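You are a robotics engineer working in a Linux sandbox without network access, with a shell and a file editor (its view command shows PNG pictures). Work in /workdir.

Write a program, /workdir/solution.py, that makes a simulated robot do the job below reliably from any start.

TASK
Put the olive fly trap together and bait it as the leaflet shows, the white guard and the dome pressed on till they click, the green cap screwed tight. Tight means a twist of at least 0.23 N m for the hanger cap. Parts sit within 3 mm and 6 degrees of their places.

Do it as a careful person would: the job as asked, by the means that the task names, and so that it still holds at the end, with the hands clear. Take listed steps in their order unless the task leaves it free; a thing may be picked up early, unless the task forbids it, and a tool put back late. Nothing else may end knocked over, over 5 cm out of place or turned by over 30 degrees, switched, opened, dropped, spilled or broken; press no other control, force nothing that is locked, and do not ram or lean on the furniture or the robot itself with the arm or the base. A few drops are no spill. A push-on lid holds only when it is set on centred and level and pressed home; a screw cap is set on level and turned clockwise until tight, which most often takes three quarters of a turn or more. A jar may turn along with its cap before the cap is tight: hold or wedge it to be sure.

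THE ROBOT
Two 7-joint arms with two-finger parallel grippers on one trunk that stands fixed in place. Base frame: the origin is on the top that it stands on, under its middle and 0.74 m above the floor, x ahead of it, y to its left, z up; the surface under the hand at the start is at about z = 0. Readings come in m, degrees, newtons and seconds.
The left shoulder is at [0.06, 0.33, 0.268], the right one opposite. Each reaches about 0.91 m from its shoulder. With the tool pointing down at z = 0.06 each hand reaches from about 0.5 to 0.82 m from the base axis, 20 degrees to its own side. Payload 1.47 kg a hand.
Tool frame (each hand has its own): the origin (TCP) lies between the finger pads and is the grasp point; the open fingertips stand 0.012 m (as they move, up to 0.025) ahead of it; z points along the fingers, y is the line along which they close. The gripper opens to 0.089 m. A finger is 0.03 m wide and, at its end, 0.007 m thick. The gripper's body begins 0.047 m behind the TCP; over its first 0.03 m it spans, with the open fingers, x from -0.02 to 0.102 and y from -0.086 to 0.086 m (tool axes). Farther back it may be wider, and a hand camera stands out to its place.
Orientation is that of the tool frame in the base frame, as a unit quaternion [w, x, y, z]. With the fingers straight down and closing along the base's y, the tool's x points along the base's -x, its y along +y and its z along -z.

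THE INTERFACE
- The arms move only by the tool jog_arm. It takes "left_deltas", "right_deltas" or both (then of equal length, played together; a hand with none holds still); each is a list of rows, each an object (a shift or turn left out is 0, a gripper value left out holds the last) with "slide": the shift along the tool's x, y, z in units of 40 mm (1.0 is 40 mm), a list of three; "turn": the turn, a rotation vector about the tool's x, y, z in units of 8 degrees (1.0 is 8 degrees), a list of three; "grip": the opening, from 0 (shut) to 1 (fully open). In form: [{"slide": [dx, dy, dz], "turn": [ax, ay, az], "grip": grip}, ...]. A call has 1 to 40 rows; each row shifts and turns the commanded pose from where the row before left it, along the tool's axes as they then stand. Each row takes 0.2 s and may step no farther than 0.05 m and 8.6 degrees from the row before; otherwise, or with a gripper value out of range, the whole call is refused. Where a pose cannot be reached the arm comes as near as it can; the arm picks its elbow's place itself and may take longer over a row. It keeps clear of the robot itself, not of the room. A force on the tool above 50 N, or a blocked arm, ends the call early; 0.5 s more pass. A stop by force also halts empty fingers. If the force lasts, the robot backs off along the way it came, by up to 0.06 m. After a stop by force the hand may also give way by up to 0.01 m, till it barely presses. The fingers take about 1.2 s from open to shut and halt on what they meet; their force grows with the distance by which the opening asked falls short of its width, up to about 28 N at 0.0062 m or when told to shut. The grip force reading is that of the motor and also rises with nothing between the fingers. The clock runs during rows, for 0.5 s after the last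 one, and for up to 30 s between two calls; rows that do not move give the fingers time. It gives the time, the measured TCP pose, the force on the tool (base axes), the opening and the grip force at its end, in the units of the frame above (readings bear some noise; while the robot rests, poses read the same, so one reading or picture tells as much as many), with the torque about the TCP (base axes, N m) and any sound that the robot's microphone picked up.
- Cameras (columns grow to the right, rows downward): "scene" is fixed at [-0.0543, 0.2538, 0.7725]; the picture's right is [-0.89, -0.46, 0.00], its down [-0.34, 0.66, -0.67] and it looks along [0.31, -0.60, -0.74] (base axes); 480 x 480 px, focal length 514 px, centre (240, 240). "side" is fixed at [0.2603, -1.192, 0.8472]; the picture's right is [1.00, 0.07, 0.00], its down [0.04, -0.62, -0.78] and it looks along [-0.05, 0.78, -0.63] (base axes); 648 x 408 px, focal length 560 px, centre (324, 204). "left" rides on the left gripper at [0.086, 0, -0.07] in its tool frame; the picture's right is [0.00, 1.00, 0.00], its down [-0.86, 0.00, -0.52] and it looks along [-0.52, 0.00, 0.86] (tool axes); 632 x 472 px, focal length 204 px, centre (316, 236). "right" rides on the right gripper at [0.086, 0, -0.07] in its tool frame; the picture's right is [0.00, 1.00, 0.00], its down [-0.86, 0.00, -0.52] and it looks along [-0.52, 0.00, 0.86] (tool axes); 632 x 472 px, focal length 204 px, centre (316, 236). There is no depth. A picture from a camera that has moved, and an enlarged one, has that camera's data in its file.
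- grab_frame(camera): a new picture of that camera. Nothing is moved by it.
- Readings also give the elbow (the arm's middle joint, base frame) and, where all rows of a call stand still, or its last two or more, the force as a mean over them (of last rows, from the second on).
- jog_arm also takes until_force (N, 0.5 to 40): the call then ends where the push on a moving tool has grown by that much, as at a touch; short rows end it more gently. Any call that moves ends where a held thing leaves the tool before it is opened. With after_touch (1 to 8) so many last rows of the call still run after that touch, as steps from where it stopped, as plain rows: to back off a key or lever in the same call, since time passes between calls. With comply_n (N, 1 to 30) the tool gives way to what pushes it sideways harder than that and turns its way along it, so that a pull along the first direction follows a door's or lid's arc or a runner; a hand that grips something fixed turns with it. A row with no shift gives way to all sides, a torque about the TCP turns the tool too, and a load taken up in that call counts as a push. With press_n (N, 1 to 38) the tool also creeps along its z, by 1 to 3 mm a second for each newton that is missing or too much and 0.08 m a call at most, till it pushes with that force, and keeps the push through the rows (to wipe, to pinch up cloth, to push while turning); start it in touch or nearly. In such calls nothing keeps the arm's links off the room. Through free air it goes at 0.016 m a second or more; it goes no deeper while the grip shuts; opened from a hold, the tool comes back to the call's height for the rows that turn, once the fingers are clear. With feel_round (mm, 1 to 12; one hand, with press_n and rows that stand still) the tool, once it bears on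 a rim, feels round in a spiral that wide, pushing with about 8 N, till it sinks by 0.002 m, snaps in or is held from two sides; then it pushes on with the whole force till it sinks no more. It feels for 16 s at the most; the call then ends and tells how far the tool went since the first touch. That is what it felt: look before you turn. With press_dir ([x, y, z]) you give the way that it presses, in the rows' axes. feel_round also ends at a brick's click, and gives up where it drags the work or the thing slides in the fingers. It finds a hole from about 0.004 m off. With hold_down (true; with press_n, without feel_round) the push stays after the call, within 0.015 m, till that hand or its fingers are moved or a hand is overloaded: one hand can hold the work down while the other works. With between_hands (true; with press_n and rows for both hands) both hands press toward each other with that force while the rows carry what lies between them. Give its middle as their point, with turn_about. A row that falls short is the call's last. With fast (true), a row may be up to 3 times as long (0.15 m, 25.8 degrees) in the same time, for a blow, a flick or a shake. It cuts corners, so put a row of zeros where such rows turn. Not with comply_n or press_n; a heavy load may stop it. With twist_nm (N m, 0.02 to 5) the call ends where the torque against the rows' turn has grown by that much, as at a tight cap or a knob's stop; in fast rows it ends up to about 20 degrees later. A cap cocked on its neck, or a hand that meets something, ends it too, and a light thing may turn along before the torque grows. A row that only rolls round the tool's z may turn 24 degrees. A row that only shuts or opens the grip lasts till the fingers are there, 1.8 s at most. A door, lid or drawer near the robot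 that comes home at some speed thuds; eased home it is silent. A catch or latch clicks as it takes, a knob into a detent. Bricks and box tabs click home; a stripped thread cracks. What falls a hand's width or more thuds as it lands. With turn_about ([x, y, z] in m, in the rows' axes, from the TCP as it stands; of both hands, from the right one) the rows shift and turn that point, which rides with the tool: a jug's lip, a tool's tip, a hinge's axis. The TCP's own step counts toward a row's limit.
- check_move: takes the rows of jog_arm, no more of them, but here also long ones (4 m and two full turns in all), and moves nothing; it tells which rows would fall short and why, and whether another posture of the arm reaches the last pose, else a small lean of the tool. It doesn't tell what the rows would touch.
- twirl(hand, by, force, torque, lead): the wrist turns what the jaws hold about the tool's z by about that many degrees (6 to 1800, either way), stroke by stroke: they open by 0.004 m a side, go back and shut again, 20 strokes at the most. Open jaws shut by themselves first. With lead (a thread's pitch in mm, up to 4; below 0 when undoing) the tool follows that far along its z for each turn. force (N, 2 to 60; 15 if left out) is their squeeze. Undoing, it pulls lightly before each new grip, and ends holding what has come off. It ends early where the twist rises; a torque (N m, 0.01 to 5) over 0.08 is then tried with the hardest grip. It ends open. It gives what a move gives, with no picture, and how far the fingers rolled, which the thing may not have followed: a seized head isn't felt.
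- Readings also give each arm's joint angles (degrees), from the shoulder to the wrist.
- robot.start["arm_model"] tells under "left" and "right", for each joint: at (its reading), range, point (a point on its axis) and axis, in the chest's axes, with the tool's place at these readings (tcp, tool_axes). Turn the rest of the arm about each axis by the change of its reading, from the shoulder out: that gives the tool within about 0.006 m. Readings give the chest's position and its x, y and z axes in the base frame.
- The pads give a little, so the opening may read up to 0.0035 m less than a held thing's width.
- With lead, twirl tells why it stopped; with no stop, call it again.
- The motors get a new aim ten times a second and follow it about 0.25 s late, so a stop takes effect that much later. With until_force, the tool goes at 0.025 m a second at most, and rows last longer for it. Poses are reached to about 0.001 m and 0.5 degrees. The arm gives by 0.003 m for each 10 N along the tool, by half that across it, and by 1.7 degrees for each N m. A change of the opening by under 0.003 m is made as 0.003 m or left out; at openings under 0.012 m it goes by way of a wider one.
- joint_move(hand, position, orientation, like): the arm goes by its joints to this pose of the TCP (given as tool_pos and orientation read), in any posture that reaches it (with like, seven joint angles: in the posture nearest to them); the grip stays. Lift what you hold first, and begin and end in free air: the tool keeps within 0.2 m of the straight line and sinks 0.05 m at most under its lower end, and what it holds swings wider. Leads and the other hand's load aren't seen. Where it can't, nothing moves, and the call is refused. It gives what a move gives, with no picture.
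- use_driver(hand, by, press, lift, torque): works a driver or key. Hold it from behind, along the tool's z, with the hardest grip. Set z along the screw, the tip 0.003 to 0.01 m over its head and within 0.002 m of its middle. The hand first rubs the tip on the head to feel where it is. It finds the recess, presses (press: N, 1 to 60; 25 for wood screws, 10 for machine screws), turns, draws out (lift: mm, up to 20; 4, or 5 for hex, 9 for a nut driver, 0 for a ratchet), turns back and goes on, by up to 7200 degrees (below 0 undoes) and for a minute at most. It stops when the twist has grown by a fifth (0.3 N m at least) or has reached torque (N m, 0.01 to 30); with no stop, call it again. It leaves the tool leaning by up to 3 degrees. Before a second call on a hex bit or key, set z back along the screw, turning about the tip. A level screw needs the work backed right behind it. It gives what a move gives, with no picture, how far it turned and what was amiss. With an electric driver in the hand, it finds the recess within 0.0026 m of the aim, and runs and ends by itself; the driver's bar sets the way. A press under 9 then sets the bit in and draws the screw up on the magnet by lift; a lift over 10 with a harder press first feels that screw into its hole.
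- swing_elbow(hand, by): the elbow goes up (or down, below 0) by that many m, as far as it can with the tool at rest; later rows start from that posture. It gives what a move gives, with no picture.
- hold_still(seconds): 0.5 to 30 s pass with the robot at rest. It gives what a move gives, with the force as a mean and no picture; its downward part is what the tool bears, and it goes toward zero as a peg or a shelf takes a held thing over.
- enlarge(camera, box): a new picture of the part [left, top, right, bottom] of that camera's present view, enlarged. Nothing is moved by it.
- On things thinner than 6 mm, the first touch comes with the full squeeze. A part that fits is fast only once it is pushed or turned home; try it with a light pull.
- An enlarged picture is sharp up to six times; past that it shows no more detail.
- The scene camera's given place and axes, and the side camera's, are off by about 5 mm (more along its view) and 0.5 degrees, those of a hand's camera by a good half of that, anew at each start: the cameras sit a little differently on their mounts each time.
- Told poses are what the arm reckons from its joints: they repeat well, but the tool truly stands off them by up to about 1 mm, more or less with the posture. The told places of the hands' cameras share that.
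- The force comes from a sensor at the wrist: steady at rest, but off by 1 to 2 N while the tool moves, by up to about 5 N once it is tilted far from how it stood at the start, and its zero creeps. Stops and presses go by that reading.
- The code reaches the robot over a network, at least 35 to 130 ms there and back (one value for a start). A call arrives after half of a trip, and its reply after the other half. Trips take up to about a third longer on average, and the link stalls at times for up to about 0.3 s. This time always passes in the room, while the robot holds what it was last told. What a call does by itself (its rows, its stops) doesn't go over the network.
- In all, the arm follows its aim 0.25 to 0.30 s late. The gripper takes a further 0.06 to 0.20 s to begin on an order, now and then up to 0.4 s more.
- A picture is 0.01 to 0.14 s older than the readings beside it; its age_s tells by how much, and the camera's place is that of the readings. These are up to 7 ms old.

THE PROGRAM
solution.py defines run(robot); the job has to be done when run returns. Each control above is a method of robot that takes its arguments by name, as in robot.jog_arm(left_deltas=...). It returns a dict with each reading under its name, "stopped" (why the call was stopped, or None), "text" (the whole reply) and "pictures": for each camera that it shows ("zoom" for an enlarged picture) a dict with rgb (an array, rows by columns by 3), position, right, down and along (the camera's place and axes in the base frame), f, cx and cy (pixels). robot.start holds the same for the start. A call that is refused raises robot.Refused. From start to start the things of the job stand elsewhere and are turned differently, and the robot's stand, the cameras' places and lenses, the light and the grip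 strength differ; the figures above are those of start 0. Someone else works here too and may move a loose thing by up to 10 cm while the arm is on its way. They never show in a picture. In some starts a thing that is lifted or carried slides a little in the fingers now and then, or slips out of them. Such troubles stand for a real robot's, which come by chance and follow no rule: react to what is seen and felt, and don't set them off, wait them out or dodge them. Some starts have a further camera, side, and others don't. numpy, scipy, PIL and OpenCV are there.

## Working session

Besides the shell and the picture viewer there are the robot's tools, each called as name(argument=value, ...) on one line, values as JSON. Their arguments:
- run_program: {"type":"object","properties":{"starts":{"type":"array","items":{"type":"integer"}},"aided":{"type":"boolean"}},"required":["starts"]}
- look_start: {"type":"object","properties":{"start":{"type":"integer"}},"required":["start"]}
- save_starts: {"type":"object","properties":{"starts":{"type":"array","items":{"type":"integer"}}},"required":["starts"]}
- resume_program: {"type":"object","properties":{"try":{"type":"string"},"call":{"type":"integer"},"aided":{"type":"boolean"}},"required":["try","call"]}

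Start 0 reads:
time: 0.0
left_tool_pos: [0.3873, -0.058, 0.3049]
left_orientation: [0.0, 0.0, 1.0, 0.0]
left_force: [0.0, 0.0, 0.0]
left_ft_torque: [0.0, 0.0, 0.0]
left_width: 0.0887
left_grasp_force: 0.1
left_joint angles: [44.5, 5.6, 5.7, 97.7, -0.6, 76.8, -129.8]
left_elbow: [0.1139, 0.27, 0.555]
right_tool_pos: [0.4397, -0.4661, 0.2576]
right_orientation: [0.0, 0.0, 1.0, 0.0]
right_force: [0.0, 0.0, 0.0]
right_ft_torque: [0.0, 0.0, 0.0]
right_width: 0.0887
right_grasp_force: 0.1
right_joint angles: [-73.7, -21.4, 47.8, 125.9, 16.7, 69.6, 146.1]
right_elbow: [0.0769, -0.248, 0.5539]
chest position: [0.0, -0.0001, 0.2678]
chest axes: [[1.0, -0.0004, 0.0], [0.0004, 1.0, 0.0], [0.0, 0.0, 1.0]]
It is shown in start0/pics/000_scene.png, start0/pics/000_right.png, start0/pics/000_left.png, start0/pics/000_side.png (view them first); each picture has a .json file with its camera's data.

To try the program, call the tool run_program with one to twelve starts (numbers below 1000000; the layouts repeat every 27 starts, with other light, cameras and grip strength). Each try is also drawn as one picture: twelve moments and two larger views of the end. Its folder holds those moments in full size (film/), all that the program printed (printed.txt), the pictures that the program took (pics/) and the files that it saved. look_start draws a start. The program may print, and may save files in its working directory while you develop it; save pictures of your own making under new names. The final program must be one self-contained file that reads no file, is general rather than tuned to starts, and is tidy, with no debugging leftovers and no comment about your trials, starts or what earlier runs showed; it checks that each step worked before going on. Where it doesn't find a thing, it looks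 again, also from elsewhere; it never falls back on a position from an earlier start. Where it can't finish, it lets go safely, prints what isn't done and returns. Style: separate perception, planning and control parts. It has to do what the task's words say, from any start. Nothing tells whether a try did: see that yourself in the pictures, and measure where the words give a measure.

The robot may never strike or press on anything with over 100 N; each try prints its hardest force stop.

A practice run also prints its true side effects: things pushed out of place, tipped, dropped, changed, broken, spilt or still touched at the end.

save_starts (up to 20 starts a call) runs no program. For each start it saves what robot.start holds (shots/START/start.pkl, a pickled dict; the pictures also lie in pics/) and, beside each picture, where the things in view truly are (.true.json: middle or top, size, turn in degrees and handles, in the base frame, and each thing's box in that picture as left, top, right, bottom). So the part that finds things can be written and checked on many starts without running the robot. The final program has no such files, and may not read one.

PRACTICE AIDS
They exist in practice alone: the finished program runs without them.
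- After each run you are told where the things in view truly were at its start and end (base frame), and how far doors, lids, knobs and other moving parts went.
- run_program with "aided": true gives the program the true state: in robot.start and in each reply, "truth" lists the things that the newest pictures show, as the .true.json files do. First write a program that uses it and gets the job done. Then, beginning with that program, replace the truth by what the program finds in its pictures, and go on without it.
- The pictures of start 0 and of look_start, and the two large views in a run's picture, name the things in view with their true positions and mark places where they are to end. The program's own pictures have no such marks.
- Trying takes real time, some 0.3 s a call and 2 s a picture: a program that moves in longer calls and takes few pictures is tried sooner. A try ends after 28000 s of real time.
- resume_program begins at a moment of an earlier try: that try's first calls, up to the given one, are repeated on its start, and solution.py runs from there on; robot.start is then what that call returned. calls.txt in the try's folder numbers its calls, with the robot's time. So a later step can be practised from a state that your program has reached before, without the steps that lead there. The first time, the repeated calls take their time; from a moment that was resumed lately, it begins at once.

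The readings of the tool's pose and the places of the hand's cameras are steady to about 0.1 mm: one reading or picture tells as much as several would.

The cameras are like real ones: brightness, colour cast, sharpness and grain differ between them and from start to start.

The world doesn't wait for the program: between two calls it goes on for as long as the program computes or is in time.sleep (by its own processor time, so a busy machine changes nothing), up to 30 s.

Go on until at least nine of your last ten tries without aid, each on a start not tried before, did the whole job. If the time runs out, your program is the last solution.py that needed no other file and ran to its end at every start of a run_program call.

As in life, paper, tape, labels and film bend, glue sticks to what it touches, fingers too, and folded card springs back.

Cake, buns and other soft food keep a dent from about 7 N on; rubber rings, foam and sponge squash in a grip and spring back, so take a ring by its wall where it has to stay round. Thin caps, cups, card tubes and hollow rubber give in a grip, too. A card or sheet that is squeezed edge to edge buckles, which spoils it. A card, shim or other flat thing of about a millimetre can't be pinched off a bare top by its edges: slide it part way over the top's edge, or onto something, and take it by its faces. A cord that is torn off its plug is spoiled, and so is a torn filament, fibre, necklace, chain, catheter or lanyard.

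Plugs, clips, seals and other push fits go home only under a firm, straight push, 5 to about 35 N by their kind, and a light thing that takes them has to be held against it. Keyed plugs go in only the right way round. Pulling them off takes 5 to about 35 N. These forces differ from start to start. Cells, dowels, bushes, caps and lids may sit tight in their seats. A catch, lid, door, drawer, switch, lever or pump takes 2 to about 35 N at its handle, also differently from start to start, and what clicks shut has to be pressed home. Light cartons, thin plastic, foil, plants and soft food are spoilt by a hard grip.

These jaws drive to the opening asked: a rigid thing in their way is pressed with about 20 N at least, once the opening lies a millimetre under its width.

```bash
cd /workdir; ls -laR . | head -50; cat start0/pics/*.json; nproc; free -g; python3 -V
```

```text
.:
total 16
drwxr-xr-x  4 agent agent 4096 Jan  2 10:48 .
drwxr-xr-x 22 root  root  4096 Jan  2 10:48 ..
drwxr-xr-x  2 agent agent 4096 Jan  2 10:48 pics
drwxr-xr-x  3 agent agent 4096 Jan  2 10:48 start0

./pics:
total 8
drwxr-xr-x 2 agent agent 4096 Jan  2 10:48 .
drwxr-xr-x 4 agent agent 4096 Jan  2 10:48 ..

./start0:
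total 12
drwxr-xr-x 3 agent agent 4096 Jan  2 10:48 .
drwxr-xr-x 4 agent agent 4096 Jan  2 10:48 ..
drwxr-xr-x 2 agent agent 4096 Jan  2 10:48 pics

./start0/pics:
total 1728
drwxr-xr-x 2 agent agent   4096 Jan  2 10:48 .
drwxr-xr-x 3 agent agent   4096 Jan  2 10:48 ..
-rw-r--r-- 1 agent agent    198 Jan  1  1970 000_left.json
-rw-r--r-- 1 agent agent 471532 Jan  1  1970 000_left.png
-rw-r--r-- 1 agent agent    198 Jan  1  1970 000_right.json
-rw-r--r-- 1 agent agent 484083 Jan  1  1970 000_right.png
-rw-r--r-- 1 agent agent    200 Jan  1  1970 000_scene.json
-rw-r--r-- 1 agent agent 372545 Jan  1  1970 000_scene.png
-rw-r--r-- 1 agent agent    197 Jan  1  1970 000_side.json
-rw-r--r-- 1 agent agent 409292 Jan  1  1970 000_side.png
{"position": [0.3016, -0.0595, 0.3741], "right": [-0.0006, 1.0, -0.0005], "down": [0.8562, 0.0008, 0.5166], "along": [0.5166, -0.0001, -0.8562], "f": 203.9, "cx": 316.0, "cy": 236.0, "age_s": 0.036}{"position": [0.3539, -0.4665, 0.3281], "right": [-0.0005, 1.0, -0.0007], "down": [0.8562, 0.0009, 0.5167], "along": [0.5167, -0.0004, -0.8562], "f": 203.9, "cx": 316.0, "cy": 236.0, "age_s": 0.037}{"position": [-0.0543, 0.2538, 0.7725], "right": [-0.8903, -0.4553, 0.0], "down": [-0.3368, 0.6586, -0.6729], "along": [0.3064, -0.5991, -0.7398], "f": 513.6, "cx": 240.0, "cy": 240.0, "age_s": 0.041}{"position": [0.2603, -1.192, 0.8472], "right": [0.9976, 0.0695, 0.0], "down": [0.0435, -0.6241, -0.7801], "along": [-0.0542, 0.7782, -0.6256], "f": 560.5, "cx": 324.0, "cy": 204.0, "age_s": 0.017}2
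               total        used        free      shared  buff/cache   available
Mem:               3           0           3           0           0           3
Swap:              0           0           0
Python 3.13.15
```

View /workdir/start0/pics/000_scene.png

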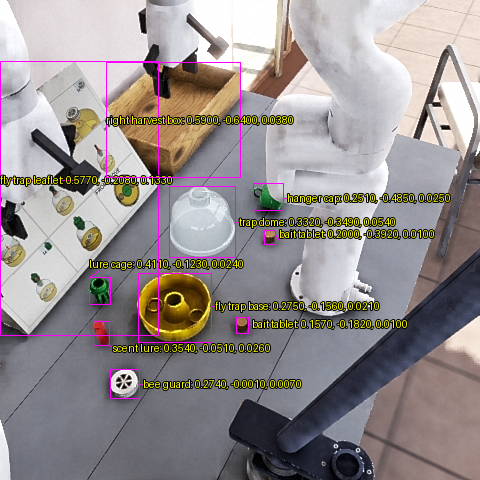

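View /workdir/start0/pics/000_right.png

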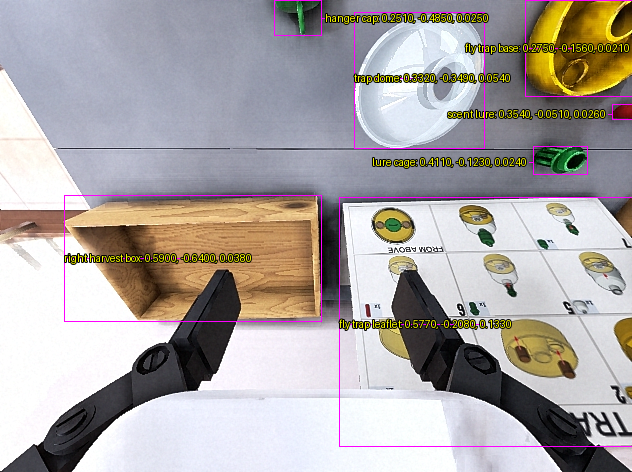

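View /workdir/start0/pics/000_left.png

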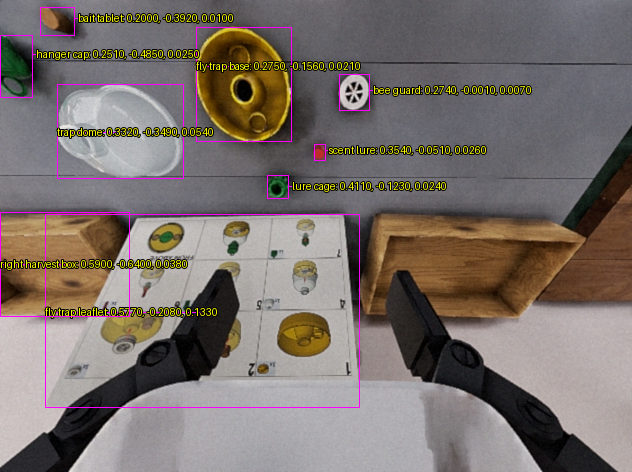

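View /workdir/start0/pics/000_side.png

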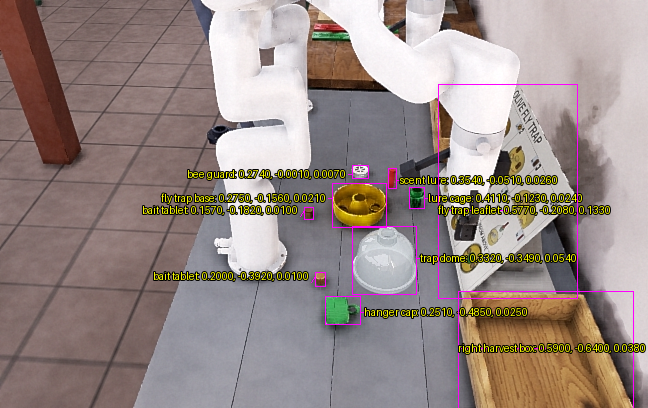

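save_starts(starts=[0,1,2,3,4,5,6,7,8,9,10,11,12,13])

```text
shots/0: start.pkl, pics/000_scene.true.json, pics/000_right.true.json, pics/000_left.true.json, pics/000_side.true.json
shots/1: start.pkl, pics/000_scene.true.json, pics/000_right.true.json, pics/000_left.true.json, pics/000_side.true.json
shots/2: start.pkl, pics/000_scene.true.json, pics/000_right.true.json, pics/000_left.true.json, pics/000_side.true.json
shots/3: start.pkl, pics/000_scene.true.json, pics/000_right.true.json, pics/000_left.true.json, pics/000_side.true.json
shots/4: start.pkl, pics/000_scene.true.json, pics/000_right.true.json, pics/000_left.true.json, pics/000_side.true.json
shots/5: start.pkl, pics/000_scene.true.json, pics/000_right.true.json, pics/000_left.true.json, pics/000_side.true.json
shots/6: start.pkl, pics/000_scene.true.json, pics/000_right.true.json, pics/000_left.true.json, pics/000_side.true.json
shots/7: start.pkl, pics/000_scene.true.json, pics/000_right.true.json, pics/000_left.true.json, pics/000_side.true.json
shots/8: start.pkl, pics/000_scene.true.json, pics/000_right.true.json, pics/000_left.true.json, pics/000_side.true.json
shots/9: start.pkl, pics/000_scene.true.json, pics/000_right.true.json, pics/000_left.true.json, pics/000_side.true.json
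shots/10: start.pkl, pics/000_scene.true.json, pics/000_right.true.json, pics/000_left.true.json, pics/000_side.true.json
shots/11: start.pkl, pics/000_scene.true.json, pics/000_right.true.json, pics/000_left.true.json, pics/000_side.true.json
shots/12: start.pkl, pics/000_scene.true.json, pics/000_right.true.json, pics/000_left.true.json, pics/000_side.true.json
shots/13: start.pkl, pics/000_scene.true.json, pics/000_right.true.json, pics/000_left.true.json, pics/000_side.true.json
```

```bash
cd /workdir; cat > solution.py <<'EOF'
import numpy as np
from PIL import Image
def run(robot):
    print({k:v for k,v in robot.start.items() if k not in ('pictures',)})
    for i,(cam,box) in enumerate([('left',[40,200,370,420]),('left',[110,205,240,300]),('left',[210,205,360,300]),('left',[70,260,220,400]),('right',[335,195,500,320]),('right',[470,195,632,320]),('right',[440,290,632,430]),('scene',[0,60,170,200]),('scene',[0,180,170,340])]):
        r=robot.enlarge(camera=cam,box=box)
        print(r['text'])
EOF
```

```text
(no output)
```

run_program(starts=[0], aided=true)

```text
start 0: the program ran to its end; ended at 1 s after 9 calls; force stops 0; side effects: none; picture: runs/002_start0/film.png
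truly, at the start (base frame, m): fly trap base middle [0.275, -0.156, 0.021], turned -170.0 degrees; bait tablet middle [0.2, -0.392, 0.01], turned 172.0 degrees; bait tablet middle [0.157, -0.182, 0.01], turned -30.0 degrees; lure cage middle [0.411, -0.123, 0.024], turned -59.0 degrees; scent lure middle [0.354, -0.051, 0.026], turned 86.0 degrees; bee guard middle [0.274, -0.001, 0.007], turned -111.0 degrees; trap dome middle [0.332, -0.349, 0.054], turned 179.0 degrees; hanger cap middle [0.251, -0.485, 0.025], turned 7.0 degrees; fly trap leaflet middle [0.577, -0.208, 0.133], turned -88.0 degrees; right harvest box middle [0.59, -0.64, 0.038], turned -88.0 degrees
truly, at the end (base frame, m): fly trap base middle [0.275, -0.156, 0.021], turned -170.0 degrees; bait tablet middle [0.2, -0.392, 0.01], turned 172.0 degrees; bait tablet middle [0.157, -0.182, 0.01], turned -30.0 degrees; lure cage middle [0.411, -0.123, 0.024], turned -59.0 degrees; scent lure middle [0.354, -0.051, 0.026], turned 86.0 degrees; bee guard middle [0.274, -0.001, 0.007], turned -111.0 degrees; trap dome middle [0.332, -0.349, 0.054], turned 179.0 degrees; hanger cap middle [0.251, -0.485, 0.025], turned 7.0 degrees; fly trap leaflet middle [0.577, -0.208, 0.133], turned -88.0 degrees; right harvest box middle [0.59, -0.64, 0.038], turned -88.0 degrees
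: [0.0, 0.014]}, {'name': 'trap dome', 'centre': [0.332, -0.349, 0.054], 'size': [0.136, 0.136, 0.108], 'yaw': 179.0, 'tilt': 0, 'foot_top_z': [0.0, 0.108]}, {'name': 'hanger cap', 'centre': [0.251, -0.485, 0.025], 'size': [0.05, 0.05, 0.065], 'yaw': 7.0, 'tilt': 90, 'foot_top_z': [0.0, 0.05]}, {'name': 'fly trap leaflet', 'centre': [0.577, -0.208, 0.133], 'size': [0.42, 0.193, 0.265], 'yaw': -88.0, 'tilt': 0, 'foot_top_z': [0.0, 0.265]}, {'name': 'right harvest box', 'centre': [0.59, -0.64, 0.038], 'size': [0.36, 0.22, 0.075], 'yaw': -88.0, 'tilt': 0, 'foot_top_z': [0.0, 0.075]}], 'arm_model': {'left': {'at': [44.49, 5.57, 5.66, 97.67, -0.56, 76.82, -129.75], 'range': [[-175.0, 175.0], [-116.0, 118.0], [-175.0, 175.0], [-3.0, 181.0], [-175.0, 175.0], [-95.0, 178.0], [-175.0, 175.0]], 'point': [[0.06, 0.33, 0.0], [0.06, 0.33, 0.0], [0.0803, 0.3101, 0.2917], [0.1138, 0.2699, 0.2866], [0.3389, 0.0004, 0.2838], [0.3389, 0.0004, 0.2838], [0.3874, -0.058, 0.1867]], 'axis': [[0.0, 0.0, -1.0], [0.7008, 0.7134, 0.0], [-0.0692, 0.068, -0.9953], [0.7674, 0.6411, -0.0096], [-0.6225, 0.7485, 0.2285], [0.7689, 0.6394, -0.0001], [0.0004, -0.0003, 1.0]], 'slides': [False, False, False, False, False, False, False], 'tcp': [0.3874, -0.0579, 0.0369], 'tool_axes': [[-1.0, 0.0001, 0.0004], [0.0001, 1.0, 0.0003], [-0.0004, 0.0003, -1.0]]}, 'right': {'at': [-73.74, -21.36, 47.8, 125.9, 16.72, 69.64, 146.08], 'range': [[-175.0, 175.0], [-116.0, 118.0], [-175.0, 175.0], [-3.0, 181.0], [-175.0, 175.0], [-95.0, 178.0], [-175.0, 175.0]], 'point': [[0.06, -0.33, 0.0], [0.06, -0.33, 0.0], [0.0301, -0.2275, 0.2729], [0.0766, -0.2482, 0.2857], [0.3769, -0.4234, 0.2362], [0.3769, -0.4234, 0.2362], [0.44, -0.4658, 0.1392]], 'axis': [[0.0, 0.0, 1.0], [0.96, 0.28, 0.0], [-0.102, 0.3497, 0.9313], [0.4516,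 0.8504, -0.2699], [0.7778, -0.5235, -0.3478], [0.5583, 0.8297, -0.0002], [-0.0001, -0.0002, -1.0]], 'slides': [False, False, False, False, False, False, False], 'tcp': [0.44, -0.4658, -0.0106], 'tool_axes': [[-1.0, 0.0003, 0.0001], [0.0003, 1.0, -0.0002], [-0.0001, -0.0002, -1.0]]}}}
1.92 times; it has an f, cx and cy of its own
4.86 times; it has an f, cx and cy of its own
4.21 times; it has an f, cx and cy of its own
3.37 times; it has an f, cx and cy of its own
3.78 times; it has an f, cx and cy of its own
3.78 times; it has an f, cx and cy of its own
3.29 times; it has an f, cx and cy of its own
2.82 times; it has an f, cx and cy of its own
2.82 times; it has an f, cx and cy of its own
```

```bash
cd /workdir; ls -R runs/002_start0; cat runs/002_start0/printed.txt | head -c 5000; echo; cat shots/0/pics/000_scene.true.json; ls shots/*/pics | head -100
```

```text
runs/002_start0:
calls.txt
film
film.png
pics
printed.txt
solution.py

runs/002_start0/film:
00_0s.png
01_0s.png
02_0s.png
03_0s.png
04_0s.png
05_0s.png
06_1s.png
07_1s.png
08_1s.png
09_1s.png
10_1s.png
11_1s.png

runs/002_start0/pics:
000_left.json
000_left.png
000_right.json
000_right.png
000_scene.json
000_scene.png
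000_side.json
000_side.png
001_zoom.json
001_zoom.png
002_zoom.json
002_zoom.png
003_zoom.json
003_zoom.png
004_zoom.json
004_zoom.png
005_zoom.json
005_zoom.png
006_zoom.json
006_zoom.png
007_zoom.json
007_zoom.png
008_zoom.json
008_zoom.png
009_zoom.json
009_zoom.png
{'stopped': None, 'text': 'time: 0.0\nleft_tool_pos: [0.3873, -0.058, 0.3049]\nleft_orientation: [0.0, 0.0, 1.0, 0.0]\nleft_force: [0.0, 0.0, 0.0]\nleft_ft_torque: [0.0, 0.0, 0.0]\nleft_width: 0.0887\nleft_grasp_force: 0.1\nleft_joint angles: [44.5, 5.6, 5.7, 97.7, -0.6, 76.8, -129.8]\nleft_elbow: [0.1139, 0.27, 0.555]\nright_tool_pos: [0.4397, -0.4661, 0.2576]\nright_orientation: [0.0, 0.0, 1.0, 0.0]\nright_force: [0.0, 0.0, 0.0]\nright_ft_torque: [0.0, 0.0, 0.0]\nright_width: 0.0887\nright_grasp_force: 0.1\nright_joint angles: [-73.7, -21.4, 47.8, 125.9, 16.7, 69.6, 146.1]\nright_elbow: [0.0769, -0.248, 0.5539]\nchest position: [0.0, -0.0001, 0.2678]\nchest axes: [[1.0, -0.0004, 0.0], [0.0004, 1.0, 0.0], [0.0, 0.0, 1.0]]', 'time': 0.0, 'left_tool_pos': [0.3873, -0.058, 0.3049], 'left_orientation': [0.0, 0.0, 1.0, 0.0], 'left_force': [0.0, 0.0, 0.0], 'left_ft_torque': [0.0, 0.0, 0.0], 'left_width': 0.0887, 'left_grasp_force': 0.1, 'left_joint angles': [44.5, 5.6, 5.7, 97.7, -0.6, 76.8, -129.8], 'left_elbow': [0.1139, 0.27, 0.555], 'right_tool_pos': [0.4397, -0.4661, 0.2576], 'right_orientation': [0.0, 0.0, 1.0, 0.0], 'right_force': [0.0, 0.0, 0.0], 'right_ft_torque': [0.0, 0.0, 0.0], 'right_width': 0.0887, 'right_grasp_force': 0.1, 'right_joint angles': [-73.7, -21.4, 47.8, 125.9, 16.7, 69.6, 146.1], 'right_elbow': [0.0769, -0.248, 0.5539], 'chest position': [0.0, -0.0001, 0.2678], 'chest axes': [[1.0, -0.0004, 0.0], [0.0004, 1.0, 0.0], [0.0, 0.0, 1.0]], 'truth': [{'name': 'fly trap base', 'centre': [0.275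, -0.156, 0.021], 'size': [0.126, 0.126, 0.042], 'yaw': -170.0, 'tilt': 0, 'foot_top_z': [0.0, 0.042]}, {'name': 'bait tablet', 'centre': [0.2, -0.392, 0.01], 'size': [0.021, 0.021, 0.02], 'yaw': 172.0, 'tilt': 0, 'foot_top_z': [0.0, 0.02]}, {'name': 'bait tablet', 'centre': [0.157, -0.182, 0.01], 'size': [0.021, 0.021, 0.02], 'yaw': -30.0, 'tilt': 0, 'foot_top_z': [0.0, 0.02]}, {'name': 'lure cage', 'centre': [0.411, -0.123, 0.024], 'size': [0.036, 0.036, 0.047], 'yaw': -59.0, 'tilt': 0, 'foot_top_z': [0.0, 0.047]}, {'name': 'scent lure', 'centre': [0.354, -0.051, 0.026], 'size': [0.016, 0.016, 0.052], 'yaw': 86.0, 'tilt': 0, 'foot_top_z': [0.0, 0.052]}, {'name': 'bee guard', 'centre': [0.274, -0.001, 0.007], 'size': [0.042, 0.042, 0.014], 'yaw': -111.0, 'tilt': 0, 'foot_top_z': [0.0, 0.014]}, {'name': 'trap dome', 'centre': [0.332, -0.349, 0.054], 'size': [0.136, 0.136, 0.108], 'yaw': 179.0, 'tilt': 0, 'foot_top_z': [0.0, 0.108]}, {'name': 'hanger cap', 'centre': [0.251, -0.485, 0.025], 'size': [0.05, 0.05, 0.065], 'yaw': 7.0, 'tilt': 90, 'foot_top_z': [0.0, 0.05]}, {'name': 'fly trap leaflet', 'centre': [0.577, -0.208, 0.133], 'size': [0.42, 0.193, 0.265], 'yaw': -88.0, 'tilt': 0, 'foot_top_z': [0.0, 0.265]}, {'name': 'right harvest box', 'centre': [0.59, -0.64, 0.038], 'size': [0.36, 0.22, 0.075], 'yaw': -88.0, 'tilt': 0, 'foot_top_z': [0.0, 0.075]}], 'arm_model': {'left': {'at': [44.49, 5.57, 5.66, 97.67, -0.56, 76.82, -129.75], 'range': [[-175.0, 175.0], [-116.0, 118.0], [-175.0, 175.0], [-3.0, 181.0], [-175.0, 175.0], [-95.0, 178.0], [-175.0, 175.0]], 'point': [[0.06, 0.33, 0.0], [0.06, 0.33, 0.0], [0.0803, 0.3101, 0.2917], [0.1138, 0.2699, 0.2866], [0.3389, 0.0004, 0.2838], [0.3389, 0.0004, 0.2838], [0.3874, -0.058, 0.1867]], 'axis': [[0.0, 0.0, -1.0], [0.7008, 0.7134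, 0.0], [-0.0692, 0.068, -0.9953], [0.7674, 0.6411, -0.0096], [-0.6225, 0.7485, 0.2285], [0.7689, 0.6394, -0.0001], [0.0004, -0.0003, 1.0]], 'slides': [False, False, False, False, False, False, False], 'tcp': [0.3874, -0.0579, 0.0369], 'tool_axes': [[-1.0, 0.0001, 0.0004], [0.0001, 1.0, 0.0003], [-0.0004, 0.0003, -1.0]]}, 'right': {'at': [-73.74, -21.36, 47.8, 125.9, 16.72, 69.64, 146.08], 'range': [[-175.0, 175.0], [-116.0, 118.0], [-175.0, 175.0], [-3.0, 181.0], [-175.0, 175.0], [-95.0, 178.0], [-175.0, 175.0]], 'point': [[0.06, -0.33, 0.0], [0.06, -0.33, 0.0], [0.0301, -0.2275, 0.2729], [0.0766, -0.2482, 0.2857], [0.3769, -0.4234, 0.2362], [0.3769, -0.4234, 0.2362], [0.44, -0.4658, 0.1392]], 'axis': [[0.0, 0.0, 1.0], [0.96, 0.28, 0.0], [-0.102, 0.3497, 0.9313], [0.4516, 0.8504, -0.2699], [0.7778, -0.5235, -0.3478], [0.5583, 0.8297, -0.0002], [-0.0001, -0.0002, -1.0]], 'slides': [False, False, False, False, False, False, False], 'tcp': [0.44, -0.4658, -0.0106], 'tool_axes': [[-1.0, 0.0003, 0.0001], [0.0003, 1.0, -0.0002], [-0.0001, -0.0002, -1.0]]}}}
1.92 times; it has an f, cx and cy of its own
4.86 times; it has an f, cx and cy of its own
4.21 times; it has an f, cx and cy of its own
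3.37 times; it has an f, cx and cy of its own
3.78 times; it has an f, cx and cy of its own
3.78 times; it has an f, cx and cy of its own
3.29 times; it has an f, cx and cy of its own
2.82 times; it has an f, cx and cy of its own
2.82 times; it has an f, cx and cy of its own

{"time_s": 0.0, "things": [{"name": "fly trap base", "centre": [0.275, -0.156, 0.021], "size": [0.126, 0.126, 0.042], "yaw": -170.0, "tilt": 0, "foot_top_z": [0.0, 0.042], "box": [138, 273, 211, 342]}, {"name": "bait tablet", "centre": [0.2, -0.392, 0.01], "size": [0.021, 0.021, 0.02], "yaw": 172.0, "tilt": 0, "foot_top_z": [0.0, 0.02], "box": [264, 230, 275, 244]}, {"name": "bait tablet", "centre": [0.157, -0.182, 0.01], "size": [0.021, 0.021, 0.02], "yaw": -30.0, "tilt": 0, "foot_top_z": [0.0, 0.02], "box": [236, 317, 248, 333]}, {"name": "lure cage", "centre": [0.411, -0.123, 0.024], "size": [0.036, 0.036, 0.047], "yaw": -59.0, "tilt": 0, "foot_top_z": [0.0, 0.047], "box": [89, 277, 110, 304]}, {"name": "scent lure", "centre": [0.354, -0.051, 0.026], "size": [0.016, 0.016, 0.052], "yaw": 86.0, "tilt": 0, "foot_top_z": [0.0, 0.052], "box": [93, 321, 109, 345]}, {"name": "bee guard", "centre": [0.274, -0.001, 0.007], "size": [0.042, 0.042, 0.014], "yaw": -111.0, "tilt": 0, "foot_top_z": [0.0, 0.014], "box": [110, 369, 139, 398]}, {"name": "trap dome", "centre": [0.332, -0.349, 0.054], "size": [0.136, 0.136, 0.108], "yaw": 179.0, "tilt": 0, "foot_top_z": [0.0, 0.108], "box": [169, 186, 235, 257]}, {"name": "hanger cap", "centre": [0.251, -0.485, 0.025], "size": [0.05, 0.05, 0.065], "yaw": 7.0, "tilt": 90, "foot_top_z": [0.0, 0.05], "box": [253, 183, 283, 210]}, {"name": "fly trap leaflet", "centre": [0.577, -0.208, 0.133], "size": [0.42, 0.193, 0.265], "yaw": -88.0, "tilt": 0, "foot_top_z": [0.0, 0.265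], "box": [0, 61, 158, 335]}, {"name": "right harvest box", "centre": [0.59, -0.64, 0.038], "size": [0.36, 0.22, 0.075], "yaw": -88.0, "tilt": 0, "foot_top_z": [0.0, 0.075], "box": [106, 62, 240, 177]}]}shots/0/pics:
000_left.json
000_left.png
000_left.true.json
000_right.json
000_right.png
000_right.true.json
000_scene.json
000_scene.png
000_scene.true.json
000_side.json
000_side.png
000_side.true.json

shots/1/pics:
000_left.json
000_left.png
000_left.true.json
000_right.json
000_right.png
000_right.true.json
000_scene.json
000_scene.png
000_scene.true.json
000_side.json
000_side.png
000_side.true.json

shots/10/pics:
000_left.json
000_left.png
000_left.true.json
000_right.json
000_right.png
000_right.true.json
000_scene.json
000_scene.png
000_scene.true.json
000_side.json
000_side.png
000_side.true.json

shots/11/pics:
000_left.json
000_left.png
000_left.true.json
000_right.json
000_right.png
000_right.true.json
000_scene.json
000_scene.png
000_scene.true.json
000_side.json
000_side.png
000_side.true.json

shots/12/pics:
000_left.json
000_left.png
000_left.true.json
000_right.json
000_right.png
000_right.true.json
000_scene.json
000_scene.png
000_scene.true.json
000_side.json
000_side.png
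000_side.true.json

shots/13/pics:
000_left.json
000_left.png
000_left.true.json
000_right.json
000_right.png
000_right.true.json
000_scene.json
000_scene.png
000_scene.true.json
000_side.json
000_side.png
000_side.true.json

shots/2/pics:
000_left.json
000_left.png
000_left.true.json
000_right.json
000_right.png
000_right.true.json
000_scene.json
000_scene.png
000_scene.true.json
000_side.json
000_side.png
000_side.true.json

shots/3/pics:
000_left.json
```

```bash
cd /workdir; mkdir -p v; python3 -c "
from PIL import Image
im=Image.open('runs/002_start0/pics/001_zoom.png').rotate(180); im=im.resize((im.width*2,im.height*2),Image.LANCZOS); im.save('v/a.png')
ims=[Image.open(f'runs/002_start0/pics/00{i}_zoom.png').rotate(180) for i in (5,6,7,4)]
W=Image.new('RGB',(1270,950))
for i,m in enumerate(ims): W.paste(m,((i%2)*635,(i//2)*475))
W.save('v/b.png')
"
```

```text
(no output)
```

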